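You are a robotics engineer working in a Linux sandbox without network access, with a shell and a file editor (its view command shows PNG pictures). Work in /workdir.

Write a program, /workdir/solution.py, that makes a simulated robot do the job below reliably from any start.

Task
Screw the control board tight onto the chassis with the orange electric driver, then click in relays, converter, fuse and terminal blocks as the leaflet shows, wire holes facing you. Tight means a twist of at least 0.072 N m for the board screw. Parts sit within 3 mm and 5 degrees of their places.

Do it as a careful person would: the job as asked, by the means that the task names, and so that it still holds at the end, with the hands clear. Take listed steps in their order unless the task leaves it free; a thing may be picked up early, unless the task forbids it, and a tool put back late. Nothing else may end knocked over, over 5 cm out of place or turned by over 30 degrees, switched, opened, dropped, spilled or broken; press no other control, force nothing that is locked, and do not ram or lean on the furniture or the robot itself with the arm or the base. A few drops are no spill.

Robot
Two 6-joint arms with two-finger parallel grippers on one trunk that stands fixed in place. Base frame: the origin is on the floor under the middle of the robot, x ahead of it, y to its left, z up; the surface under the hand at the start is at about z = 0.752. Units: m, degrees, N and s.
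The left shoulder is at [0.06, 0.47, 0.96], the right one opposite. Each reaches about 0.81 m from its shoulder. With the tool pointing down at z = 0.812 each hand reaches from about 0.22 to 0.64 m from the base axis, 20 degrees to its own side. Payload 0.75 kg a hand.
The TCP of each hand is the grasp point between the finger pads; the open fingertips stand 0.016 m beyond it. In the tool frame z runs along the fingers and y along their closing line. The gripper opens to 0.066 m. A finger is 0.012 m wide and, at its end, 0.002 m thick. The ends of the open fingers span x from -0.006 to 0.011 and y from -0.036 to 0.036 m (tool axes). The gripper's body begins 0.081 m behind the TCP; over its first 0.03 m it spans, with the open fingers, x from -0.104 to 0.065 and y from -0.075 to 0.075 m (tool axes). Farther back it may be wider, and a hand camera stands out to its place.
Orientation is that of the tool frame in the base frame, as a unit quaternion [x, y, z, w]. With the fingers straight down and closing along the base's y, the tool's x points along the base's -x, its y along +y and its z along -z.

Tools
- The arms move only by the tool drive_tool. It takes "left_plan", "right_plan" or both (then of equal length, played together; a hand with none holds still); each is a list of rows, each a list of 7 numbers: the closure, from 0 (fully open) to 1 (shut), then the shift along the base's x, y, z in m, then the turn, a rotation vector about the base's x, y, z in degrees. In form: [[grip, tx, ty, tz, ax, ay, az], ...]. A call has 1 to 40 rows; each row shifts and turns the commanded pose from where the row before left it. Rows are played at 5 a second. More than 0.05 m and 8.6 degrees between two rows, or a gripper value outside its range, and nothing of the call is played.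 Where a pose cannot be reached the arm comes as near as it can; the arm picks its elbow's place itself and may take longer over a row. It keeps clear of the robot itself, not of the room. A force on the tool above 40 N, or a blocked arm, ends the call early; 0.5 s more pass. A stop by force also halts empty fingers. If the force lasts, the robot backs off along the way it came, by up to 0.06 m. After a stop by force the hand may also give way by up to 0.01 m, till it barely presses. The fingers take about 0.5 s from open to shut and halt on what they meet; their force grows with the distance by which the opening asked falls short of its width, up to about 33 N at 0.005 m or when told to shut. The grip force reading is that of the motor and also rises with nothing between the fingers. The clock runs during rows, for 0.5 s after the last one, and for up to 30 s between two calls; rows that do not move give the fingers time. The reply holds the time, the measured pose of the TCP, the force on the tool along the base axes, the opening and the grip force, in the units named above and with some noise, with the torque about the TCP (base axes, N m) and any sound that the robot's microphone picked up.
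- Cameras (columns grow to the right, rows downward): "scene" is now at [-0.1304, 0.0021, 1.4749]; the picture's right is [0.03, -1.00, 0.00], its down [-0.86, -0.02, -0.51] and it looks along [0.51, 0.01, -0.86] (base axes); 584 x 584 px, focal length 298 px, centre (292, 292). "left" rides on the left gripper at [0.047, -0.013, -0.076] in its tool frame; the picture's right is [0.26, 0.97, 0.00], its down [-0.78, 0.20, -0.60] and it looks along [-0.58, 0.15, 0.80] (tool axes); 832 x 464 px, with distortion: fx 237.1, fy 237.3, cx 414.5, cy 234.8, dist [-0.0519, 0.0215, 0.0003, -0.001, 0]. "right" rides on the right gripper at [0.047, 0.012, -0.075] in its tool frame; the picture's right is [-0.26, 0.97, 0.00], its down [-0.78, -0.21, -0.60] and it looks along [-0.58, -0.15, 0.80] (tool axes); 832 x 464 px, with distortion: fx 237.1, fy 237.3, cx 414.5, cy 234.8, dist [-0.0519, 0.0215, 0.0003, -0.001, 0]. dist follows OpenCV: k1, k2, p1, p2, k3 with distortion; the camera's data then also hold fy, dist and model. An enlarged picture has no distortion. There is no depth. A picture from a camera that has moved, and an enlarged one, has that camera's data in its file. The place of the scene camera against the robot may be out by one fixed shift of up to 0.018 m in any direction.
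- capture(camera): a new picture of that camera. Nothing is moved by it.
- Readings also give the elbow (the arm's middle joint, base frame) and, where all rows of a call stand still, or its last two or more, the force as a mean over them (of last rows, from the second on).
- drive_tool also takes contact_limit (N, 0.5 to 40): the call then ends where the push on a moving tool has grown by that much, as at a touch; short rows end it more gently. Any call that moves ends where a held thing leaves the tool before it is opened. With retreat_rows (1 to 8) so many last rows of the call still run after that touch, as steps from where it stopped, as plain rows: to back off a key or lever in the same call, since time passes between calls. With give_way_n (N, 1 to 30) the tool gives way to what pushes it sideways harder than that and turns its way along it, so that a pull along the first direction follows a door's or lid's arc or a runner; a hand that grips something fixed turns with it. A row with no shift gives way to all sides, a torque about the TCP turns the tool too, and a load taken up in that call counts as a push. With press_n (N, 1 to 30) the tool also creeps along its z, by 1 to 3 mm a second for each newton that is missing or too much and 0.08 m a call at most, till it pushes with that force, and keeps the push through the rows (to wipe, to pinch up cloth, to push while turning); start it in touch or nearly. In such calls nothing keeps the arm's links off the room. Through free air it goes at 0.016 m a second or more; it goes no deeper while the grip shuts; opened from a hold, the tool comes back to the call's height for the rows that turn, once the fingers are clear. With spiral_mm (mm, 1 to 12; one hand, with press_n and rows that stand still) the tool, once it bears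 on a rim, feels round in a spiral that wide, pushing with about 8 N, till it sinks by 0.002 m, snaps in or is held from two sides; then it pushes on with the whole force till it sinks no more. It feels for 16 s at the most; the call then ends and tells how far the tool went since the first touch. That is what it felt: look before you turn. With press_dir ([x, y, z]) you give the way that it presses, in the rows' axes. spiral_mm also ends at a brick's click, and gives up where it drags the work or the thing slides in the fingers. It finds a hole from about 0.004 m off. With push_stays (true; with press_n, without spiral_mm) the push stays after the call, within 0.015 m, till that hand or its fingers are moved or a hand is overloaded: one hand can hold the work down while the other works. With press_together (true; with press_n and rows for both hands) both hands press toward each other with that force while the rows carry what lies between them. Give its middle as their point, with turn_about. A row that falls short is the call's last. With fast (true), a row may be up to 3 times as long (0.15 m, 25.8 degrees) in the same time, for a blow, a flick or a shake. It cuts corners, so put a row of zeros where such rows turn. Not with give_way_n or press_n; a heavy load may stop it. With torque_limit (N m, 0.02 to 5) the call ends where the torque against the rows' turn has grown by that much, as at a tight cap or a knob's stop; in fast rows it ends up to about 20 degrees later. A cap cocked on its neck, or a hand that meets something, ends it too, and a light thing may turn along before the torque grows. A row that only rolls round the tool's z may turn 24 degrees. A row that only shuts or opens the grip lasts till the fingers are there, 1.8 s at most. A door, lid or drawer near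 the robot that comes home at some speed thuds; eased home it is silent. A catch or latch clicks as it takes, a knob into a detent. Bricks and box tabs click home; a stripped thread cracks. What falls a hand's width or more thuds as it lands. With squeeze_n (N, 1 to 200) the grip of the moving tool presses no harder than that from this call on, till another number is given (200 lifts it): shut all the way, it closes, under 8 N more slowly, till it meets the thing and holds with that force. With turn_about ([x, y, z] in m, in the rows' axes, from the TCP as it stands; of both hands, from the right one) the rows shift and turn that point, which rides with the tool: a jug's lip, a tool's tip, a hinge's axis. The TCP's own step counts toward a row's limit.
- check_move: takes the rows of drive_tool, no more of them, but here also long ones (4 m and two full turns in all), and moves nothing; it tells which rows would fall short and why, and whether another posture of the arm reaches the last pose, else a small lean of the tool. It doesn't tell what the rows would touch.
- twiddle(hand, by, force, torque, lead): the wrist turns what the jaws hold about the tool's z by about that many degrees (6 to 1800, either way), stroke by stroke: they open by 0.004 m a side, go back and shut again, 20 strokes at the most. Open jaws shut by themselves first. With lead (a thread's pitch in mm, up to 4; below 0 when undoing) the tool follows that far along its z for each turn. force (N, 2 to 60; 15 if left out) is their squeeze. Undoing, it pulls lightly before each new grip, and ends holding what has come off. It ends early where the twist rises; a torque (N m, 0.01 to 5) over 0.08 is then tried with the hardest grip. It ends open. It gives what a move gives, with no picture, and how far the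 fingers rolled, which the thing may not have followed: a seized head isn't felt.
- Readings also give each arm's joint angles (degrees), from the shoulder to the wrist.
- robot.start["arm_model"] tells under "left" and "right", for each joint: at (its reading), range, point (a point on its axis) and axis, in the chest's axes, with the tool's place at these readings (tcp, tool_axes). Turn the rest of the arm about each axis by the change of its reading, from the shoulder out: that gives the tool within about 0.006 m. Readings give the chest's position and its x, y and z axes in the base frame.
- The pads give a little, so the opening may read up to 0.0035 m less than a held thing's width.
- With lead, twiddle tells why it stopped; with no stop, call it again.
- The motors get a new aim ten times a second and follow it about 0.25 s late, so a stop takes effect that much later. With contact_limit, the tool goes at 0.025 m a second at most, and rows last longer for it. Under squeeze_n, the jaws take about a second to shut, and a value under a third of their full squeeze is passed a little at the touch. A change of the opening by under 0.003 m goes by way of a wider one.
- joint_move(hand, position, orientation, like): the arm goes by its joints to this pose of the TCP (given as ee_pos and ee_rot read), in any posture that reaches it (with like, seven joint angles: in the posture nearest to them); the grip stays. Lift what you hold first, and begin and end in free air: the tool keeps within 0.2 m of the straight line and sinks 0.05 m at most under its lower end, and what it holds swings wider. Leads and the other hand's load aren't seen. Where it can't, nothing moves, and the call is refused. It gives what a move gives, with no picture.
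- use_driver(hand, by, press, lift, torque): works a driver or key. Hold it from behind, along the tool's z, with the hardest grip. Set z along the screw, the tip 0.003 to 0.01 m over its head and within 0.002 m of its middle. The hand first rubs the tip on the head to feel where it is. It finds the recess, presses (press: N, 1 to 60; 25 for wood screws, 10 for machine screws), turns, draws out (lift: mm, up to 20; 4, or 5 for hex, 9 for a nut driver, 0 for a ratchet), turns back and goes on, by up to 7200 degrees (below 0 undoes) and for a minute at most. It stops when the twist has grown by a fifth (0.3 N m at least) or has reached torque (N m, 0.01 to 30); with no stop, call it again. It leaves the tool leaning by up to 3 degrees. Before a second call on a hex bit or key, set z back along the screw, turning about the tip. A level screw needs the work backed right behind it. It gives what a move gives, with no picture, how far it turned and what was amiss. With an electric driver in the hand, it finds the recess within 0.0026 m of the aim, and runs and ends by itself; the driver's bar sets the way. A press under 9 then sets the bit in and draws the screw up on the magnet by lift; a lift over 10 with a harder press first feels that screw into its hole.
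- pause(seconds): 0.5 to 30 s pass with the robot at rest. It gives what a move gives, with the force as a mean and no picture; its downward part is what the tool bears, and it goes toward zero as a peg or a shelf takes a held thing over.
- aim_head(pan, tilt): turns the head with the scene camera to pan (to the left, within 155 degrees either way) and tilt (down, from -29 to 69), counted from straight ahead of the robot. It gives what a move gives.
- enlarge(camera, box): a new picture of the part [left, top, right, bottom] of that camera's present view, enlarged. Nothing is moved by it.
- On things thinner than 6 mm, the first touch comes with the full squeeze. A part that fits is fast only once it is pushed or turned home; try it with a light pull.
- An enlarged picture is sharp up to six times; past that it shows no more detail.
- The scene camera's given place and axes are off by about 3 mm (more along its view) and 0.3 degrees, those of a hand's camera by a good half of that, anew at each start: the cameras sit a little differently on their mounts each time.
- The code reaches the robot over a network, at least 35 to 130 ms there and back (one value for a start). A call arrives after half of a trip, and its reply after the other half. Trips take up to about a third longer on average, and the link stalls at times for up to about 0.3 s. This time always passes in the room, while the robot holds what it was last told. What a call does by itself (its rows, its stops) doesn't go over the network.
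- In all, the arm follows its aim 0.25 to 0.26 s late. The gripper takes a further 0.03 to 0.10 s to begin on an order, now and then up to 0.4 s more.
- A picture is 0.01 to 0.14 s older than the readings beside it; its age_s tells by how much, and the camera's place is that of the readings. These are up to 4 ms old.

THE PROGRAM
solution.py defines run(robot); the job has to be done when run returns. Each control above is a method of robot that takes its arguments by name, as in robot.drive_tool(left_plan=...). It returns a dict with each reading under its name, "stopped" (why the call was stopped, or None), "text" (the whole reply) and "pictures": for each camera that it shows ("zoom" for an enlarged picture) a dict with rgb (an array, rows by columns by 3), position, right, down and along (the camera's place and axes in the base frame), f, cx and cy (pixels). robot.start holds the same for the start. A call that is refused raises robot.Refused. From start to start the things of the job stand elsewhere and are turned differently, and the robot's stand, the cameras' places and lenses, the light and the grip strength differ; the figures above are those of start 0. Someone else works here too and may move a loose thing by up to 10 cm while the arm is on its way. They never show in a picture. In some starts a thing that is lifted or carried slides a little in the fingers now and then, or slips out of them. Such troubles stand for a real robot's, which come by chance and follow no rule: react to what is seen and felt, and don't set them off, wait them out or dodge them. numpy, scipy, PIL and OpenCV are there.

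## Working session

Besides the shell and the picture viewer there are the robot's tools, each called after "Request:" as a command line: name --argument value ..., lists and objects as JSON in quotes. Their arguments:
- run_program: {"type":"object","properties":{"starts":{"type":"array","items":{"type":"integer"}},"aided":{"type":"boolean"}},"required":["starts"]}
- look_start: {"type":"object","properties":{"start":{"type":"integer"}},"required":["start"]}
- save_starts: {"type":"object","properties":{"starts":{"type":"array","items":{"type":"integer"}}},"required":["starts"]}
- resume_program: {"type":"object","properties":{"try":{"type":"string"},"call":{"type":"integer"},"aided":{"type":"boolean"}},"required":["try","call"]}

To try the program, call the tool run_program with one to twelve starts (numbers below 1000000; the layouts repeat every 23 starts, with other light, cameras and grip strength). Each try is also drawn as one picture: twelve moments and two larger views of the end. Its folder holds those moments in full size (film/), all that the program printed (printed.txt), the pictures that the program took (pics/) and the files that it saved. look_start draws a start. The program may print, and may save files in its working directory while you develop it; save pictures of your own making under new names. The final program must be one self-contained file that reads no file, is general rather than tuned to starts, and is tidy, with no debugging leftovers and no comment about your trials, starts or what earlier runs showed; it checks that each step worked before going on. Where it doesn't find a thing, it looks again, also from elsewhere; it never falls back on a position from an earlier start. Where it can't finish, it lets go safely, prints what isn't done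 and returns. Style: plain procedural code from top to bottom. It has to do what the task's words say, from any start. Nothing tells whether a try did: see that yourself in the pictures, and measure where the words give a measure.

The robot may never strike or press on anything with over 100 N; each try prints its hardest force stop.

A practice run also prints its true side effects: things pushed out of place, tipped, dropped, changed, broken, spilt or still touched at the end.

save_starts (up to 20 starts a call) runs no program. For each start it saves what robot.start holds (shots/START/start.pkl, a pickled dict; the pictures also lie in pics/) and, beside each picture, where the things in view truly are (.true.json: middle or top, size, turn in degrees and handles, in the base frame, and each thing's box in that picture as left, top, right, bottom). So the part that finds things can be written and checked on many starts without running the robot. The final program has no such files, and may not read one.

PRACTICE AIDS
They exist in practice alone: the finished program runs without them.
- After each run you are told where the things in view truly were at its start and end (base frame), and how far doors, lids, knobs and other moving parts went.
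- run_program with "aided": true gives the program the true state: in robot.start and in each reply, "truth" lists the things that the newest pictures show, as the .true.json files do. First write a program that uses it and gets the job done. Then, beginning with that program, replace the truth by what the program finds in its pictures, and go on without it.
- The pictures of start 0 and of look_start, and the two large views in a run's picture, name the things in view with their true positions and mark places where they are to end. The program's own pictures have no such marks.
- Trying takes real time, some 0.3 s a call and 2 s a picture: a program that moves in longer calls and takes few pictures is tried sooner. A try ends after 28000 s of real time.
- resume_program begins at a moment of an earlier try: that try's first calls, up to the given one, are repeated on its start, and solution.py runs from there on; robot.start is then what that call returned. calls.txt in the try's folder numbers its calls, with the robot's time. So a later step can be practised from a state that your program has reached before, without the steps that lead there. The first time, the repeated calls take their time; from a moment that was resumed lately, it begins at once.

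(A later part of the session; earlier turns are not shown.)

```bash
cd /workdir && cat src/j_steps.py src/z_run.py
```

```text
# ------------------------------------------------------------------ the steps of the job

def near_pictures(job, point, reach):
    """Pictures of the place round a point, from the head and from each hand that is near it."""
    room = around(point, reach)
    near = [arm for arm in job["arms"] if norm(hand_frame(arm)[:3, 3] - point) < 0.3]
    return pinned(job, [scene_picture(job, room)] + [hand_picture(job, arm, room, 900) for arm in near], point)


def hole_is_empty(job, hole):
    """Whether any camera shows a screw hole dark, with its white ring all round it."""
    frame = on_board(job, *hole, 0)
    circles = carry(frame, [circle_edges(0 * Z, radius, "white", 36)[:, AT] for radius in mm(4, 1.6)])
    for picture in near_pictures(job, frame[:3, 3], 0.022):
        pixels = project(picture, circles)
        ring, middle = tone(sample(picture["rgb"], pixels))[..., 0]
        note("ring", np.ptp(ring), ring.min() - middle.max(), np.all(sample(picture["free"], pixels) > 250))  # DEV
        sketch(job, picture, MODELS["screw"], shifted(frame, -Z * 0.011))  # DEV
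        if np.ptp(ring) < 0.35 and ring.min() > middle.max() + 0.35:
            return True
    return False


def see_seated(job, thing, seat, sigma, leeway):
    """Look at a thing that the hand has just left, if need be once more with the arms out of the way; tells whether it
    lies within the leeway of its seat."""
    model, blockers, seen = thing["model"], blockers_for(job, [thing]), False
    point = carry(seat, model["middle"])
    for arms in ([], job["arms"]):
        for arm in sorted(arms, key=lambda arm: -norm(hand_frame(arm)[:3, 3] - point)):
            park(job, arm)
        pictures = near_pictures(job, point, model["radius"] + 0.008)
        if thing["kind"] in PARTS:
            pictures = close_views(pictures, model, point)
        found = search(pictures, model, seat, sigma, blockers, point, 2)
        note("seated", thing["kind"], found["hits"], found["share"], twist_between(seat, found["frame"], point) / spread(1, 1))  # DEV
        for picture in pictures: sketch(job, picture, model, found["frame"], blockers)  # DEV
        if found["share"] > 0.33:
            thing["frame"], seen = found["frame"], True
            if norm(twist_between(seat, found["frame"], point) / leeway) < 1:
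                return True
    if not seen:
        lose(job, thing, point)
        raise Trouble("the " + thing["kind"] + " isn't where the hand left it")
    return False


def on_board(job, x, y, z):
    """A frame on the board as it sits, or will sit, on the chassis."""
    board = things_of(job, "board")[0]
    frame = board["frame"] if board["seat"] else things_of(job, "chassis")[0]["frame"] @ pose(mm(0, 0, 19.8))
    return frame @ pose(mm(x, y, z))


def all_round(frame, step):
    return [frame @ upright(0 * Z, yaw) for yaw in range(0, 360, step)]


def seats_at(job, kind, place):
    """The frames that a screw or part may have at a place on the board when the hand lets go of it. A part faces the
    robot; one without wire holes may also face away, once that has failed several times."""
    if kind == "screw":
        return all_round(on_board(job, *place, -7), 30)
    return all_round(on_board(job, *place, SOCKET_FLOOR), 180 if kind in PRINTS and job["failures"] > 2 else 360)


def board_solids(job):
    return placed(MODELS["board"]["solids"], on_board(job, 0, 0, 0))


def put_aside(job, thing):
    """Move a small thing to a place from which it can go to the board later."""
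    kind, ways = thing["kind"], ways_to_take(job, thing)
    places = SCREW_HOLES[2:] if kind == "screw" else [(x, y) for other, x, y in SOCKETS if other == kind]
    if ways and take(job, ways[0]):
        note("plan", kind, middle_of(thing), "early cost", ways[0]["cost"], "pitch", 180 - lean_of(ways[0]["grip"]), "skew", skew_of(kind, ways[0]["grip"]))  # DEV
        plan = plan_with_stop(job, room_for(job, thing, board_solids(job)), [way_in_hand(ways[0]["arm"])],
                              [seat for place in places for seat in seats_at(job, kind, place)])
        if plan is None:
            raise Trouble("there is no room for the " + kind)
        put_down(job, plan["arm"], [plan["stop"]])


def least_cost(job, thing, extra=(), without=()):
    """How hard a thing is to take with these solids added to the bench and these things gone from it."""
    ways = ways_to_take(dict(job, things=standing(job, without)), thing, extra)
    return ways[0]["cost"] if ways else OUT_OF_REACH


def small_things(job):
    """The loose screws and parts, in the order in which they are needed."""
    return [thing for kind in ("screw", *PARTS) for thing in loose_things(job, kind)]


def in_the_way(job, thing):
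    """The small things of which each alone keeps the hands from this one."""
    near = [other for other in small_things(job) if 0 < norm(middle_of(other) - middle_of(thing)) < 0.14]
    hemmed_in = least_cost(job, thing) >= OUT_OF_REACH
    return [other for other in near if hemmed_in and least_cost(job, thing, without=[other]) < OUT_OF_REACH]


def fetch_out(job):
    """Put aside those screws and parts that the board would cut off from the hands, and what is in their way."""
    parts = [box for kind, x, y in SOCKETS for box in placed(MODELS[kind]["solids"], seats_at(job, kind, (x, y))[0])]
    for kind in HANDLED:
        look_about(job, kind, len(things_of(job, kind)))
        for thing in loose_things(job, kind):
            if thing["model"]["small"] and least_cost(job, thing) > 6:
                inspect(job, thing)
    for _ in range(8):
        small, to_move = small_things(job), []
        for i, thing in enumerate(small):
            earlier = [other for other in small[:i] if other["kind"].split()[-1] != thing["kind"].split()[-1]]
            later = least_cost(job, thing, board_solids(job) + ([] if thing["kind"] == "screw" else parts), earlier)
            now = least_cost(job, thing) if later > 4 else later
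            if now < later - 1:
                to_move.append(thing)
            elif later >= OUT_OF_REACH:
                to_move += in_the_way(job, thing)
        if not to_move:
            return
        put_aside(job, to_move[0])


def seat_board(job):
    seat = on_board(job, 0, 0, 0)
    arm = fetch(job, "board", [seat])
    seat, watcher = bring_over(job, arm, [seat], 0.008)
    for _ in range(5):
        settle(job, arm, hand_for(arm, seat, 0.012), MM)
        push(job, arm, hand_for(arm, seat), 2, 2)
        if norm(twist_between(seat, measure_load(job, arm, watcher)) / spread(2, 1.2)) < 1:
            break
        glide(job, arm, hand_for(arm, seat, 0.016), learn=False)
        measure_load(job, arm, watcher)
    else:
        raise Trouble("the board doesn't go over its pins")
    board = let_go(job, arm)
    if not see_seated(job, board, seat, spread(1.5, 1), spread(1.6, 1)):
        raise Trouble("the board doesn't lie flat on its posts")
    board["seat"] = "chassis"


def check_screw(job, screw):
    hole = screw["seat"]
    if hole_is_empty(job, hole):
        lose(job, screw, on_board(job, *hole, 0)[:3, 3])
        raise Trouble("the screw doesn't stand in its hole")


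def set_screw(job, hole):
    """Stand a screw in a hole of the board."""
    seats = seats_at(job, "screw", hole)
    arm = fetch(job, "screw", seats)
    for _ in range(3):
        seat, watcher = bring_over(job, arm, seats, 0.007)
        if not arm["load seen"] and job["failures"] < 3:
            raise Trouble("the screw doesn't point down from the fingers")
        feel_in(job, arm, watcher, shifted(seat, Z * 0.007), 0.6 * MM)
        push(job, arm, hand_for(arm, seat, -1.5 * MM), 0.5)
        if (load_frame(arm) - seat)[2, 3] > MM:
            push(job, arm, hand_for(arm, seat, -1.5 * MM), 0.5, stir=1.5 * MM)
        if (load_frame(arm) - seat)[2, 3] < MM and not hole_is_empty(job, hole):
            break
        glide(job, arm, shifted(hand_frame(arm), Z * 0.025), learn=False)
        measure_load(job, arm, watcher)
    else:
        raise Trouble("the screw doesn't go down its hole")
    screw = let_go(job, arm)
    screw["seat"], screw["frame"] = hole, on_board(job, *hole, -11)
    check_screw(job, screw)


def driver_seats(job, hole):
    return all_round(on_board(job, *hole, 3), 10)


def take_driver(job, tasks):
    """Take the driver by the grip that suits most of the tasks, each of which is a list of seats; high up, if the
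    other hand will need room on it."""
    for _ in range(4):
        if not loose_things(job, "driver"):
            hunt(job, "driver")
        driver = things_of(job, "driver")[0]
        room = room_for(job, driver)

        def onward(way):
            efforts = np.array([best_seat(room, way["arm"], way["grip"], way["width"], seats)[0] for seats in tasks])
            height, leeway = (0.195, 0.01) if driver["shaken"] else (0.195 if efforts.max() > 6 else 0.165, 0.03)
            return np.minimum(efforts, 8).sum() + abs(carry(way["grip"], PAD)[2] - height) / leeway

        plan = cheapest(ways_to_take(job, driver), onward)
        if plan is None:
            break
        note("driver plan", plan["arm"]["name"], plan["cost"], carry(plan["grip"], PAD), 180 - lean_of(plan["grip"]), [round(best_seat(room, plan["arm"], plan["grip"], plan["width"], seats)[0], 1) for seats in tasks])  # DEV
        if take(job, plan):
            return plan["arm"]
    raise Trouble("no hand can get at the driver")


def plan_meeting(job, giver, ways):
    """Where the driver is best held out for one of the other hand's ways to grip it, and that grip."""
    taker, driver = other_arm(job, giver), giver["load"]
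    room, best = room_for(job, driver), None
    ways = sorted(ways, key=lambda way: way["cost"])
    places = [place for x in (0.28, 0.36, 0.44) for place in all_round(pose((x, 0, MAT + 0.07)), 15)]
    for spare in mm(5, 0, -3):
        for place in [] if best else places:
            giving = effort(room, giver, hand_for(giver, place), 0.066)
            if giving < (best["cost"] if best else OUT_OF_REACH):
                solids = arm_solids(dict(giver, opening=0.066), joints_for(giver, hand_for(giver, place)))
                beside = room_for(job, driver, [(centre, half + spare) for centre, half in solids])
                way = cheapest(ways, lambda way: giving + effort(beside, taker, place @ way["grip"], 0.066),
                               best["cost"] if best else OUT_OF_REACH)
                best = dict(way, place=place) if way else best
    if best is None:
        raise Trouble("the hands can't meet at the driver")
    note("meeting", best["cost"], best["place"][:3, 3], yaw_of(best["place"]), carry(best["grip"], PAD), best["grip"][:3, 2])  # DEV
    return best["place"], best["grip"]


def hold_out(job, giver, ways):
    """Hold the driver out to the other hand, which comes close in one of these ways to grip it, and looks at it.
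    Returns that grip and the picture."""
    taker, driver = other_arm(job, giver), giver["load"]
    place, grip = plan_meeting(job, giver, ways)
    park(job, taker)
    travel(job, giver, joints_for(giver, hand_for(giver, place)))
    measure_load(job, giver)
    settle(job, giver, hand_for(giver, place), 2 * MM)
    travel(job, taker, joints_for(taker, backed_off("driver", place @ grip), joints_for(taker, place @ grip)))
    sight(job, taker)
    picture = hand_picture(job, taker, around(carry(place, Z * 0.15), 0.09))
    found = search([picture], driver["model"], load_frame(giver), spread(2, 0.7), centre=carry(place @ grip, PAD))
    note("offered", found["hits"], found["share"], twist_between(load_frame(giver), found["frame"], carry(place @ grip, PAD)) / spread(1, 1))  # DEV
    sketch(job, picture, driver["model"], found["frame"])  # DEV
    driver["frame"] = found["frame"] if found["share"] > 0.45 else load_frame(giver)
    return grip, picture


def hand_over(job, giver, seats):
    """Pass the driver to the other hand, in a grip that reaches one of the seats."""
    taker, driver = other_arm(job, giver), giver["load"]
    room = room_for(job, driver)
    grip, _ = hold_out(job, giver, [{"cost": best_seat(room, taker, grip, width, seats)[0], "grip": grip}
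                                    for grip, width in grips_for("driver", np.eye(4))])
    settle(job, taker, driver["frame"] @ grip, 1.5 * MM)
    close_on(job, taker, driver, grip, giver["width"])
    let_go(job, giver)
    park(job, giver)
    measure_load(job, taker)
    return taker


def set_bar(job, arm):
    """See to it that the red end of the driver's bar sticks out, as it must for driving screws in. If the green end
    does, the other hand pinches it in, aslant, with its second finger on the handle just above the red end."""
    other, driver = other_arm(job, arm), arm["load"]
    aslant = pose(mm(3.5, 0, 109), turn(Y, 19))
    ways = [{"cost": abs(pitch - 85) / 15, "grip": aslant @ grip_frame(0 * Z, spin, pitch)}
            for spin in (90, 270) for pitch in (65, 75, 85, 95)]
    for _ in range(4):
        grip, picture = hold_out(job, arm, ways)
        points = carry(driver["frame"], [mm(x, 0, 102) for x in (-26, 26, -18, 18)])
        colours = np.log(sample(picture["rgb"], project(picture, points)) + 10)
        redness = colours[:, 0] - colours[:, 1]
        note("bar", redness)  # DEV
        if redness[1::2].sum() > redness[::2].sum():
            arm["hold"] = arm["hold"] @ upright(0 * Z, 180)
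        elif redness[0] < 0.5:
            settle(job, other, driver["frame"] @ grip, 1.5 * MM)
            play(job, other, [other["aim"]] * 8, np.minimum(np.arange(1, 9) * 0.06, 0.31))
            set_opening(job, other, 0.066)
            glide(job, other, backed_off("driver", hand_frame(other)), learn=False)
        if redness[:2].max() >= 0.5:
            driver["shaken"] = False
            park(job, other)
            return
    raise Trouble("the driver's bar isn't set to drive screws in")


def driver_hand(job, tasks):
    """The arm that holds the driver so that it reaches the first of the tasks."""
    arm = next((arm for arm in job["arms"] if arm["load"]), None)
    if arm is None:
        arm = take_driver(job, tasks)
        if arm["load"]["shaken"]:
            set_bar(job, arm)
    room = room_for(job, arm["load"])
    if best_seat(room, arm, inverse(arm["hold"]), arm["width"], tasks[0])[0] > 9:
        arm = hand_over(job, arm, tasks[0])
    return arm


def drive(job, arm, seat):
    """Press the driver on the screw, which makes it run, and harder for the last turns, till the screw is down on the
    board and twists back clearly more than the joints' friction could feign. Returns that twist, or 0."""
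    board = seat[2, 3] - 0.003
    push(job, arm, hand_for(arm, seat, 2.5 * MM), 3, 0)
    heights, twists = [load_frame(arm)[2, 3] - board], [0.0]
    for count in range(28):
        reply = push(job, arm, hand_for(arm, seat, heights[-1] - 3.3 * MM), 7 if heights[-1] > 3 * MM else 10.5, 0)
        twist = twists[-1] - np.clip(np.median(twists), 0, 0.07)
        if twist > 0.18 and heights[-1] < 3.5 * MM:
            return twist
        if twist < -0.25 or heights[-1] < -2 * MM or count > 5 and heights[-7] - heights[-1] < 0.5 * MM:
            break
        heights.append(load_frame(arm)[2, 3] - board)
        twists.append(reply[arm["name"] + "_ft_torque"][2])
        note("drive", heights[-1] * 1000, reply[arm["name"] + "_ft_torque"])  # DEV
    return 0.0


def draw_out(job, arm):
    """Lift the bit out of the screw's head, and wait for it if it sticks there."""
    goal = shifted(hand_frame(arm), Z * 0.016)
    glide(job, arm, goal, learn=False)
    for _ in range(5):
        if (goal - hand_frame(arm))[2, 3] > 0.009:
            play(job, arm, [arm["aim"]] * 2)
            note("sticks", (goal - hand_frame(arm))[2, 3] * 1000, arm["force"])  # DEV


def tighten(job, hole):
    if not any(screw["seat"] == hole for screw in things_of(job, "screw")):
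        set_screw(job, hole)
    screws = [screw for screw in things_of(job, "screw") if screw["seat"] and not screw["tight"]]
    screws.sort(key=lambda screw: screw["seat"] != hole)
    tasks = [driver_seats(job, screw["seat"]) for screw in screws]
    arm = driver_hand(job, tasks)
    seat, watcher = bring_over(job, arm, tasks[0], 0.007)
    for _ in range(5):
        measure_tip(job, arm, watcher)
        settle(job, arm, hand_for(arm, seat, 0.009), MM)
        twist = drive(job, arm, seat)
        draw_out(job, arm)
        if twist:
            print("The screw at", hole, "is tight: it twists back with", round(twist, 2), "N m.")
            screws[0]["tight"], screws[0]["frame"] = True, on_board(job, *hole, -16)
            return
        measure_load(job, arm, watcher)
        glide(job, arm, hand_for(arm, seat, 0.013))
        check_screw(job, screws[0])
    arm["load"]["shaken"] = True
    raise Trouble("the screw doesn't get tight")


def driver_is_home(job):
    return any(norm(twist_between(driver["home"], driver["frame"]) / spread(15, 24)) < 1
               for driver in loose_things(job, "driver"))


def return_driver(job):
    """Stand the driver in its holder as it stood, or turned as little as the arm allows."""
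    if driver_is_home(job):
        return
    home = things_of(job, "driver")[0]["home"]
    seats = [upright(carry(home, Z * 0.05) - Z * 0.05, yaw_of(home) + yaw) for yaw in (0, 7, -7, 14, -14)]
    arm = driver_hand(job, [seats])
    easy = [seat for seat in seats if seat_for_load(room_for(job, arm["load"]), arm, [seat])[0] < 3]
    seat, _ = bring_over(job, arm, easy[:1] or seats, 0.064, watched=False)
    for _ in range(3):
        feel_in(job, arm, None, shifted(seat, Z * 0.061), 1.5 * MM)
        push(job, arm, hand_for(arm, seat, 0.05), 1.5)
        if (load_frame(arm) - seat)[2, 3] < 0.053:
            break
        glide(job, arm, hand_for(arm, seat, 0.074), learn=False)
        measure_load(job, arm)
    else:
        raise Trouble("the driver doesn't go down its holder")
    # The tip mustn't be pressed on the holder's floor: that would run the motor.
    glide(job, arm, hand_for(arm, seat, 2 * MM), learn=False)
    see_seated(job, let_go(job, arm), seat, spread(3, (1.5, 1.5, 10)), spread(15, 24))
    if not driver_is_home(job):
        raise Trouble("the driver doesn't stand in its holder")


def press_home(job, arm, seat):
    """Push the part down its socket harder and harder till it clicks; tells whether it did."""
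    for force, stir in ((11, 0), (14, 2.5), (19, 0), (24, 2.5)):
        push(job, arm, hand_for(arm, seat), force, 2, stir * MM)
        if has_clicked(job):
            break
    push(job, arm, hand_for(arm, seat), 2)
    return has_clicked(job)


def grip_higher(job, arm, depth):
    """Take a new grip on a part that stands in its socket, if the fingers would come down on the rim."""
    part, hand = arm["load"], hand_frame(arm)
    rise = depth + 4 * MM - carry(inverse(arm["hold"]), finger_outline(arm["opening"], [0]))[..., 2].min()
    if rise > 2 * MM:
        part["frame"], arm["load"] = load_frame(arm), None
        set_opening(job, arm, opening_for(arm["width"], False))
        settle(job, arm, shifted(hand, Z * rise), MM)
        close_on(job, arm, part, inverse(part["frame"]) @ shifted(hand, Z * rise), arm["width"])
    return rise > 2 * MM


def click_in(job, kind, x, y):
    seats = seats_at(job, kind, (x, y))
    depth = (PARTS[kind][2] - SOCKET_FLOOR) * MM
    arm = fetch(job, kind, seats)
    seat, watcher = bring_over(job, arm, seats, depth)
    job["heard"] = ""
    for _ in range(3):
        stir_in(job, arm, watcher, shifted(seat, Z * depth))
        if press_home(job, arm, seat) or grip_higher(job, arm, depth) and press_home(job, arm, seat):
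            break
        glide(job, arm, hand_for(arm, seat, depth + 0.008), learn=False)
        measure_load(job, arm, watcher)
    else:
        raise Trouble("the " + kind + " doesn't click in")
    part = let_go(job, arm, False)
    if not see_seated(job, part, seat, spread(1, 2), spread(2.4, 4.5)) or not has_clicked(job):
        raise Trouble("the " + kind + " doesn't sit home")
    part["seat"], part["frame"] = (x, y), seat


# ------------------------------------------------------------------ the job

def new_job(robot):
    start = robot.start
    job = {"robot": robot, "arms": [new_arm("left", 1, start), new_arm("right", -1, start)], "gains": None,
           "heard": "", "misses": [], "lost at": {}, "failures": 0}
    take_readings(job, start)
    for arm in job["arms"]:
        shot = start["pictures"][arm["name"]]
        arm["view"] = as_picture(shot, given_frame(shot))
        arm["mount"] = arm["given mount"] = inverse(chain(arm, arm["q"])[0]) @ given_frame(shot)
        arm["aim"] = arm["q"] - lag(arm, arm["q"], 0)
        arm["park"] = joints_for(arm, pointing(arm, arm["shoulder"] + [0.2, 0.14 * arm["side"], 0.13], 10))
    lowest = min(hand_frame(arm)[2, 3] for arm in job["arms"])
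    unseen = {"solids": [solid(0 * Z, (3, 3, min(lowest - 0.05, 0.98)))]}
    counts = {"screw": 4, "blue relay": 2, "yellow relay": 2}
    job["things"] = [new_thing("bench", np.eye(4), unseen)]
    job["things"] += [new_thing(kind) for kind in MODELS for _ in range(counts.get(kind, 1))]
    return job


def look_round(job):
    """Move the arms out of the way and find the things on the bench."""
    for arm in job["arms"]:
        park(job, arm)
    for pan, tilt in ((0, 50), (8, 44), (-8, 56)):
        job["robot"].aim_head(pan=pan, tilt=tilt)
        shot = job["robot"].capture(camera="scene")["pictures"]["scene"]
        job["scene"] = as_picture(shot, given_frame(shot))
        job["tiles"] = bench_tiles(job["scene"])
        bench = {"solids": [solid(0 * Z, (3, 3, MAT)), solid(0 * Z, (2 * DECK_FRONT, 1.3, DECK_TOP))]}
        job["things"] = [new_thing("bench", np.eye(4), bench)] + [new_thing(old["kind"]) for old in job["things"][1:]]
        survey(job)
        unseen = {kind for kind in ("chassis", "holder", "leaflet") if not loose_things(job, kind)}
        if not unseen:
            return
    if unseen != {"leaflet"}:
        raise Trouble("the chassis or the driver's holder isn't to be seen")


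def calibrate(job, arm):
    """Learn how the hand truly lies against its readings, by looking at the chassis from several sides."""
    point = things_of(job, "chassis")[0]["frame"][:3, 3] + Y * 0.03 * arm["side"]
    park(job, other_arm(job, arm))
    mounted, sightings = False, 0
    for slope, spin, reach in ((60, 0, 0.26), (45, 45, 0.22), (45, -45, 0.22), (75, 0, 0.2), (40, 0, 0.3),
                               (50, 25, 0.26), (50, -25, 0.26), (35, 10, 0.2)):
        q = viewpoint(job, arm, point, reach, (slope, slope - 15), (spin,)) if sightings < 4 else None
        if q is not None:
            travel(job, arm, q)
            fingers = carry(hand_frame(arm), around(Z * 0.005, 0.05))
            mounted = mounted or learn_mount(arm, [hand_picture(job, arm), hand_picture(job, arm, fingers)])
            sightings += mounted and sight(job, arm)
    if sightings < 2:
        raise Trouble("the " + arm["name"] + " hand's camera doesn't make out the chassis")


def put_away(job, arm):
    """Put what the hand holds in a safe place; a screw that can't be made out in it goes down the way it lay."""
    thing = arm["load"]
    if thing["kind"] == "driver":
        return_driver(job)
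    elif thing["kind"] == "board":
        put_down(job, arm, [thing["home"]])
    else:
        measure_load(job, arm)
        room = room_for(job, thing)
        sides = [stops for stops in stops_for(job, thing)
                 if stops and seat_for_load(room, arm, stops)[0] < OUT_OF_REACH]
        if thing["kind"] == "screw" and not arm["load seen"]:
            sides.reverse()
        put_down(job, arm, (sides + [[thing["home"]]])[0])


def lift_clear(job, arm):
    """Raise a hand that is close to the things on the bench."""
    for _ in range(3):
        goal = shifted(hand_frame(arm), Z * 0.028)
        close = clearance(arm, arm["q"], present_shape(arm), obstacles_for(job)) < 0.012
        if close and line_joints(arm, arm["q"], goal):
            glide(job, arm, goal, learn=False)


def tidy_up(job):
    """After a step has gone wrong: empty the hands and look at the bench anew."""
    for arm in job["arms"]:
        lift_clear(job, arm)
    for arm in job["arms"]:
        if arm["load"]:
            put_away(job, arm)
    if "tiles" in job:
        survey(job)


def attempt(job, name, step, *details):
    """Do a step, and again from a fresh look if it goes wrong; tells whether it is done."""
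    for failures in range(6):
        job["failures"] = failures
        try:
            if failures:
                tidy_up(job)
            step(job, *details)
            return True
        except Exception as trouble:
            print("While trying to", name + ":", trouble)
            if not isinstance(trouble, Trouble): import traceback; traceback.print_exc(file=sys.stdout)  # DEV
            save(job, "trouble")  # DEV
    return False


def set_down_here(job, arm):
    """Lower the load till it touches whatever is under it, and let go."""
    height = lowest_point(arm["load"]["model"], load_frame(arm)) - MAT
    glide(job, arm, shifted(hand_frame(arm), -Z * height), 0.02, learn=False, contact_limit=8)
    let_go(job, arm)


def stand_down(job):
    """Leave both hands empty and clear of the work."""
    for unload in (put_away, put_away, set_down_here):
        for arm in sorted(job["arms"], key=lambda arm: not arm["load"]):
            try:
                lift_clear(job, arm)
                if arm["load"]:
                    unload(job, arm)
                park(job, arm)
            except Exception as trouble:
                print("While clearing the", arm["name"], "hand:", trouble)


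def steps_of(job):
    steps = [("find the things", look_round)]
    steps += [("calibrate the " + arm["name"] + " hand", calibrate, arm) for arm in job["arms"][::-1]]
    steps += [("fetch out what is hard to reach", fetch_out), ("seat the board", seat_board)]
    steps += [(f"set a screw at {hole}", set_screw, hole) for hole in SCREW_HOLES]
    steps += [(f"tighten the screw at {hole}", tighten, hole) for hole in SCREW_HOLES[::-1]]
    steps += [("put the driver back", return_driver)]
    return steps + [(f"click in the {kind} at {x, y}", click_in, kind, x, y) for kind, x, y in SOCKETS]


def run(robot):
    job = new_job(robot)
    steps = steps_of(job)
    while steps and attempt(job, *steps[0]):
        steps.pop(0)
    stand_down(job)
    print("Not done: " + "; ".join(step[0] for step in steps) if steps else "The control unit is put together.")
```

```bash
cd /workdir && cat src/i_hand.py
```

```text
# ------------------------------------------------------------------ taking and putting

def look_closely(job, arm, thing):
    """Find a thing anew from the hand's camera; returns the picture."""
    model, spot, blockers = thing["model"], middle_of(thing), blockers_for(job, [thing])
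    room = around(spot, model["radius"] + 0.015)
    pictures = [hand_picture(job, arm, room), scene_picture(job, room)]
    start = search(pictures[:1], model, thing["frame"], spread((3, 3, 1), (0.5, 0.5, 3)), blockers, spot)
    best = judge(close_views(pictures, model, spot), model, start["frame"], blockers)
    note("close", thing["kind"], best["hits"], best["shown"], best["merit"], twist_between(thing["frame"], best["frame"], spot) / spread(1, 1))  # DEV
    if model["small"] and best["merit"] < 1.3:
        spots = [other for other in likely_spots(job, pictures[0], model, [thing]) if norm(other - spot) < 0.035]
        for other in [spot] + spots[:2]:
            found = match_near(job, pictures, model, other, blockers)
            note("  other", found["merit"], found["merit"] and twist_between(thing["frame"], found["frame"], spot) / spread(1, 1))  # DEV
            if found["merit"] > best["merit"] + 0.12:
                best, thing["marks"] = found, np.zeros(2)
    if thing["kind"] == "screw" and lean_of(best["frame"]) > 45:
        best = find_shank(pictures, best, blockers)
    for picture in pictures: sketch(job, picture, model, best["frame"], blockers)  # DEV
    if best["merit"] < 0.8:
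        forget(job, thing)
        raise Trouble("the " + thing["kind"] + " isn't where it was seen")
    thing["frame"] = best["frame"]
    for picture in pictures if thing["kind"] in PARTS else ():
        read_marks(job, picture, thing)
    return pictures[0]


def inspect(job, thing):
    """Go and look at a thing from close by; tells whether a hand could."""
    middle, blockers = middle_of(thing), blockers_for(job, [thing])
    for arm in sorted(job["arms"], key=lambda arm: norm(arm["shoulder"] - middle)):
        q = viewpoint(job, arm, middle, 0.18, (62, 75, 50, 40),
                      suits=lambda q: sees(arm, q, around(middle + Z * 0.008, 0.002), blockers))
        if q is not None:
            travel(job, arm, q)
            sight(job, arm)
            look_closely(job, arm, thing)
            return True
    return False


def find_front(job, thing):
    """Look at those sides of a part that may have its wire holes or, if it lies, its print, till its front is known."""
    (centre, half), = solids_of([thing])
    middle, blockers = centre[:3, 3], blockers_for(job, [thing])
    axis = 2 if thing["kind"] in PRINTS else 0
    for arm in sorted(job["arms"], key=lambda arm: norm(arm["shoulder"] - middle)):
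        for side in (centre[:3, axis], -centre[:3, axis]):
            def suits(q):
                eye = (hand_frame(arm, q) @ arm["mount"])[:3, 3]
                face = around(middle + side * half[axis], 0.006)
                return unit(eye - middle) @ side > 0.45 and sees(arm, q, face, blockers)

            q = viewpoint(job, arm, middle, 0.18, (40, 52, 30), sorted(range(-135, 136, 15), key=abs), suits)
            if q is not None and thing["marks"][0] < 0.6:
                travel(job, arm, q)
                look_closely(job, arm, thing)
    if thing["marks"][0] < 0.3 and thing["kind"] not in PRINTS:
        raise Trouble("the wire holes of the " + thing["kind"] + " aren't to be seen")


def close_on(job, arm, thing, grip, width):
    """Shut the fingers on the thing and check that they hold it."""
    set_opening(job, arm, 0)
    hold = inverse(hand_frame(arm)) @ thing["frame"]
    note("opening", arm["opening"] * 1000, width * 1000, twist_between(inverse(grip), hold, PAD) / spread(1, 1))  # DEV
    least = 0.008 if skew_of(thing["kind"], grip) > 6 else width - 0.006
    if not least < arm["opening"] < width + 0.002:
        set_opening(job, arm, opening_for(max(width, arm["opening"])))
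        glide(job, arm, backed_off(thing["kind"], hand_frame(arm)), learn=False)
        raise Trouble("the fingers didn't close on the " + thing["kind"] + " as they should")
    arm["hold"] = nudged(inverse(grip), twist_between(inverse(grip), hold, PAD) * [1, 0, 1, 0, 1, 0], PAD)
    arm["load"], arm["width"], arm["first hold"] = thing, min(width, arm["opening"] + 0.002), arm["hold"]


def lift(job, arm, goal):
    """Raise the hand with what it has just gripped; if that jams, ease off and go on straight up from there."""
    for _ in range(3):
        glide(job, arm, goal, learn=False)
        if arm["in step"]:
            return
        get_in_step(job, arm)
        goal = shifted(hand_frame(arm), Z * (goal - hand_frame(arm))[2, 3])
    if (goal - hand_frame(arm))[2, 3] > 0.025:
        raise Trouble("the " + let_go(job, arm)["kind"] + " doesn't come free")


def take(job, plan):
    """Go to the thing, look at it, grip and lift it. Returns False, with an empty hand, if it lies otherwise than
    the plan has it."""
    thing, arm, grip, kind = plan["thing"], plan["arm"], plan["grip"], plan["thing"]["kind"]
    planned = thing["frame"] @ grip
    near = joints_for(arm, planned)
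    travel(job, arm, joints_for(arm, backed_off(kind, planned), near), opening_for(plan["width"], plan["wide"]))
    make_room(job, arm, near)
    sight(job, arm)
    picture = look_closely(job, arm, thing)
    change = twist_between(planned, thing["frame"] @ grip)
    if norm(change[:3]) > 0.012 or norm(change[3:]) > np.radians(12):
        return False
    thing["tried"].append(planned)
    glide(job, arm, backed_off(kind, thing["frame"] @ grip, 0.4))
    model, point, blockers = thing["model"], carry(thing["frame"] @ grip, PAD), blockers_for(job, [thing])
    pictures = [picture, hand_picture(job, arm, around(middle_of(thing), model["radius"] + 0.005))]
    found = fit(pictures, model, thing["frame"], spread(2, (1, 1, 2)), (10, 7, 5, 3), blockers, point)
    last = fit(pictures[1:], model, found["frame"], spread(0.3, 0.3), (4, 3), blockers, point)
    note("near", found["hits"], found["share"], last["share"], twist_between(thing["frame"], found["frame"], point) / spread(1, 1))  # DEV
    sketch(job, pictures[1], model, last["frame"], blockers)  # DEV
    if last["share"] < 0.2 and last["shown"] > 15:
        return False
    thing["frame"] = last["frame"]
    if thing["home"] is None:
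        thing["home"] = thing["frame"]
    if point[2] - lowest_point(model, thing["frame"]) < 0.009:
        settle(job, arm, shifted(thing["frame"] @ grip, Z * 0.004), 1.3 * MM)
        push(job, arm, thing["frame"] @ grip, 0.3)
    else:
        settle(job, arm, thing["frame"] @ grip, 1.3 * MM)
    close_on(job, arm, thing, grip, plan["width"])
    lift(job, arm, shifted(thing["frame"] @ grip, Z * (0.08 if kind == "driver" else 0.035)))
    if skew_of(kind, grip) >= 6:
        measure_load(job, arm)
    return True


def make_room(job, arm, q):
    """Send the other arm away if it is close to this posture."""
    other = other_arm(job, arm)
    if not other["load"] and clearance(arm, q, present_shape(arm), packed(arm_solids(other))) < 0.02:
        park(job, other)


def load_frame(arm):
    return hand_frame(arm) @ arm["hold"]


def hand_for(arm, frame, above=0.0):
    """The hand's frame that has its load at this frame, or so much above it."""
    return shifted(frame, Z * above) @ inverse(arm["hold"])


def load_views(job, arm, cameras, point, reach):
    """Pictures of this part of the load from the head and from these arms' cameras, all in the hand's frame."""
    point = carry(load_frame(arm), point)
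    room = around(point, reach)
    pictures = [scene_picture(job, room)]
    pictures += [hand_picture(job, each, room, 700 if each is arm else 1100) for each in cameras if each]
    to_hand = inverse(hand_frame(arm))
    views = [dict(picture, frame=to_hand @ picture["frame"]) for picture in pinned(job, pictures, point)]
    return views, placed(blockers_for(job, [arm["load"]]), to_hand)


def measure_load(job, arm, watcher=None):
    """See how the load truly sits in the hand; returns its frame."""
    thing, model, hold = arm["load"], arm["load"]["model"], arm["hold"]
    views, blockers = load_views(job, arm, (watcher, arm), model["middle"], model["radius"] + 0.008)
    if thing["kind"] in PARTS:
        views = close_views(views, model, carry(hold, model["middle"]))
    swing = min(0.02 / model["radius"], 1) ** 0.5
    usual = spread((1.2, 0.8, 1.2), np.array([2, 3, 2]) * swing)
    found = search(views, model, hold, usual, blockers, PAD, 5 if thing["kind"] == "screw" else 2)
    if found["share"] < 0.7:
        guesses = [(hold, spread((4, 0.8, 4), (1, 14 * swing, 1)))]
        guesses += [(arm["first hold"], usual)] if thing["kind"] == "screw" else []
        guesses += [(hold @ upright(0 * Z, yaw), spread(2, 4))
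                    for yaw in (-50, -32, -15, 15, 32, 50) if thing["kind"] in PARTS]
        least = 1.35 * found["score"] + 3
        for start, sigma in guesses:
            other = search(views, model, start, sigma, blockers, PAD, 2 if len(guesses) > 2 else 6)
            if other["score"] > least and gap(PAD[None], packed(placed(model["solids"], other["frame"]))) < 5 * MM:
                found, least = other, other["score"]
    note("load", found["hits"], found["share"], twist_between(arm["hold"], found["frame"], PAD) / spread(1, 1), "tip", (found["frame"] - arm["hold"])[:3, 3] * 1000)  # DEV
    for view in views: sketch(job, view, model, found["frame"], blockers)  # DEV
    arm["load seen"] = found["hits"] > 10 and found["share"] > 0.38
    if arm["load seen"]:
        arm["hold"] = found["frame"]
    return load_frame(arm)


def measure_tip(job, arm, watcher):
    """Make sure of where the driver's tip is, from close by."""
    model, hold = arm["load"]["model"], arm["hold"]
    views, blockers = load_views(job, arm, [watcher], Z * 0.015, 0.03)
    found = fit(views, model, hold, spread(1, 0.2), (12, 8, 6, 4, 3), blockers)
    note("tip", found["hits"], found["share"], (found["frame"] - arm["hold"])[:3, 3] * 1000)  # DEV
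    for view in views: sketch(job, view, model, found["frame"], blockers)  # DEV
    if found["share"] > 0.5:
        arm["hold"] = found["frame"]


def watch(job, arm, hand, point):
    """Bring the other hand's camera to bear on the point at which this one will work; returns that arm or None."""
    other, kind = other_arm(job, arm), arm["load"]["kind"]
    postures = [joints_for(arm, frame, arm["q"]) for frame in (hand, backed_off(kind, hand))]
    busy = [box for q in postures if q is not None for box in arm_solids(arm, q)]
    blockers = blockers_for(job, [arm["load"]]) + placed(gripper_solids(arm), hand)
    shape, points = hand_shape(other, 0.066), around(point + Z * 0.008, 0.006)

    def suits(q):
        return clearance(other, q, shape, packed(busy)) > 0.025 and sees(other, q, points, blockers)

    eye = (hand_frame(other) @ other["mount"])[:3, 3]
    if norm(eye - point) > 0.27 or unit(eye - point)[2] > 0.7 or other["opening"] < 0.06 or not suits(other["q"]):
        q = viewpoint(job, other, point, 0.2, (30, 40, 22, 52), suits=suits)
        if q is None:
            park(job, other)
            return None
        travel(job, other, q)
        sight(job, other)
    return other


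def seat_for_load(room, arm, seats):
    """The effort of the easiest of these frames for the load as it sits in the hand, and that frame."""
    for spare in mm(4, 9):
        cost, seat = best_seat(room, arm, inverse(arm["hold"]), arm["width"], [shifted(s, Z * spare) for s in seats])
        if cost < OUT_OF_REACH:
            break
    return cost, shifted(seat, -Z * spare)


def choose_seat(job, arm, seats):
    """The easiest of the seats for the load as it sits in the hand, or else one that it only just gets to."""
    room, grip = room_for(job, arm["load"]), inverse(arm["hold"])
    cost, seat = seat_for_load(room, arm, seats)
    if cost < OUT_OF_REACH:
        return seat
    postures = [(joints_for(arm, seat @ grip), seat) for seat in seats]
    postures = [(q, seat) for q, seat in postures if q is not None
                and clearance(arm, q, hand_shape(arm, arm["opening"]), room["obstacles"]) > -3 * MM]
    if not postures:
        raise Trouble("the " + arm["load"]["kind"] + " doesn't sit well in the hand")
    return min(postures, key=lambda entry: strain(entry[0]))[1]


def bring_over(job, arm, seats, depth=0.0, watched=True):
    """Carry the load to just over the easiest of the seats, which lie so deep under their mouth, and measure it there;
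    anew if it has moved in the hand. Returns that seat and the arm that looks on."""
    thing = arm["load"]
    for _ in range(3):
        seat = choose_seat(job, arm, seats)
        q = joints_for(arm, hand_for(arm, seat, depth + 0.022), joints_for(arm, hand_for(arm, seat)))
        if q is None:
            raise Trouble("the " + arm["name"] + " hand doesn't reach")
        travel(job, arm, q)
        watcher = watch(job, arm, hand_for(arm, seat), seat[:3, 3] + Z * depth) if watched else None
        if not thing["model"]["small"]:
            sight(job, arm)
            measure_load(job, arm, watcher)
        glide(job, arm, hand_for(arm, seat, depth + (0.019 if thing["kind"] == "screw" else 0.008)))
        sight(job, arm)
        before = load_frame(arm)
        if norm(twist_between(before, measure_load(job, arm, watcher)) / spread(3, 5)) < 1:
            break
    return seat, watcher


def feel_in(job, arm, watcher, mouth, slack):
    """Dab the load at a hole, each time where that most likely is, till it sinks in."""
    steps = np.arange(-3, 3.01, 0.2) * MM
    offsets = np.array([(x, y, 0) for x in steps for y in steps])
    apart = norm(offsets[:, None] - offsets)
    chance, drift = (1 + (norm(offsets) / MM) ** 2) ** -2.0, np.zeros(3)
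    for dab in range(18):
        offset = offsets[(np.exp(-apart ** 2 / (slack ** 2 + 0.5 * MM ** 2)) @ chance).argmax()]
        target = shifted(mouth, offset - drift)
        if dab % 3 == 2:
            glide(job, arm, hand_for(arm, target, 0.019 - 0.004 * (dab % 2)))
            measure_load(job, arm, watcher)
        settle(job, arm, hand_for(arm, target, 0.003), 1.5 * MM)
        push(job, arm, hand_for(arm, target, -1.5 * MM), 1.2)
        tip = (load_frame(arm) - mouth)[:3, 3]
        note("dab", dab, (target - mouth)[:2, 3] * 1000, tip * 1000)  # DEV
        if tip[2] < -1.0 * MM:
            push(job, arm, hand_for(arm, shifted(mouth, tip * [0.5, 0.5, 0]), -4 * MM), 1.5)
            note("deeper", (load_frame(arm) - mouth)[:3, 3] * 1000)  # DEV
            if (load_frame(arm) - mouth)[2, 3] < -2.3 * MM:
                return
        chance *= 1 - 0.8 * np.exp(-(norm((offsets - tip)[:, :2]) / slack) ** 2)
        drift = np.clip(drift + (tip - offset) * [0.45, 0.45, 0], -2 * MM, 2 * MM)
    raise Trouble("the " + arm["load"]["kind"] + " doesn't go in")


def stir_in(job, arm, watcher, mouth):
    """Bear down on a socket with the part and stir, till it sinks in."""
    for x, y in ((0, 0), (0, 0), (1.5, 0), (-1.5, 0), (0, 1.5), (0, -1.5)):
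        target = shifted(mouth, mm(x, y, 0))
        settle(job, arm, hand_for(arm, target, 0.004), 1.5 * MM)
        push(job, arm, hand_for(arm, target, -2.5 * MM), 6, 2, 3.5 * MM)
        note("stir", x, y, (load_frame(arm) - mouth)[:3, 3] * 1000)  # DEV
        if (load_frame(arm) - mouth)[2, 3] < -1.8 * MM or has_clicked(job):
            return
        glide(job, arm, hand_for(arm, mouth, 0.008), learn=False)
        measure_load(job, arm, watcher)
    raise Trouble("the " + arm["load"]["kind"] + " doesn't go in")


def has_clicked(job):
    """Whether a part has been heard to snap in, and not to pop out again."""
    return job["heard"].rfind("snap") > job["heard"].rfind("pop")


def let_go(job, arm, wide=True):
    """Open the fingers and draw the hand back; returns what it held."""
    thing, hand = arm["load"], hand_frame(arm)
    thing["frame"], arm["load"] = load_frame(arm), None
    set_opening(job, arm, opening_for(arm["width"], wide))
    ways_out = [backed_off(thing["kind"], hand), shifted(hand, -0.05 * hand[:3, 2]),
                backed_off(thing["kind"], hand, 0.5)]
    reachable = [frame for frame in ways_out if line_joints(arm, arm["q"], frame)]
    glide(job, arm, (reachable + ways_out)[0], 0.07, learn=False)
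    return thing


def put_down(job, arm, frames):
    seat, _ = bring_over(job, arm, frames, watched=False)
    make_room(job, arm, arm["q"])
    push(job, arm, hand_for(arm, seat, -MM), 0.8, 2)
    if (load_frame(arm) - seat)[2, 3] > 6 * MM:
        job["bare"][norm(bench_grid(4 * MM, seat[2, 3]) - seat[:3, 3]) < 0.03] = 0
        raise Trouble("the " + arm["load"]["kind"] + " doesn't come down to the bench there")
    let_go(job, arm)["tried"] = []


def way_in_hand(arm):
    return {"cost": 0, "thing": arm["load"], "arm": arm, "grip": inverse(arm["hold"]), "width": arm["width"],
            "stop": None}


def lies_on_board(job, thing):
    return np.all(np.abs(carry(inverse(on_board(job, 0, 0, 0)), middle_of(thing))[:2]) < mm(75, 110))


def fetch(job, kind, seats):
    """Get a loose thing of this kind, first of all one that lies on the board, into a hand that can bring it to one of
    the seats; returns that arm."""
    for tries in range(7):
        if not sure_things(job, kind):
            hunt(job, kind)
        things = loose_things(job, kind)
        things = [thing for thing in things if lies_on_board(job, thing)] or things
        for thing in things if kind in PARTS else ():
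            if thing["marks"][0] < 0.6 and (kind not in PRINTS or 45 < lean_of(thing["frame"]) < 135):
                find_front(job, thing)
        plan = plan_fetch(job, [ways_to_take(job, thing) for thing in things], seats)
        if plan is None and not tries:
            inspect(job, things[0])
        elif plan is None:
            neighbours = in_the_way(job, things[0])
            if not neighbours:
                for thing in things:
                    forget(job, thing)
                raise Trouble("no hand can get at the " + kind)
            put_aside(job, neighbours[0])
        elif take(job, plan):
            if skew_of(kind, plan["grip"]) >= 6:
                plan = plan_fetch(job, [[way_in_hand(plan["arm"])]], seats)
            if plan is None:
                break
            if plan["stop"] is None:
                return plan["arm"]
            put_down(job, plan["arm"], [plan["stop"]])
    raise Trouble("the " + kind + " doesn't come into a hand the right way")
```

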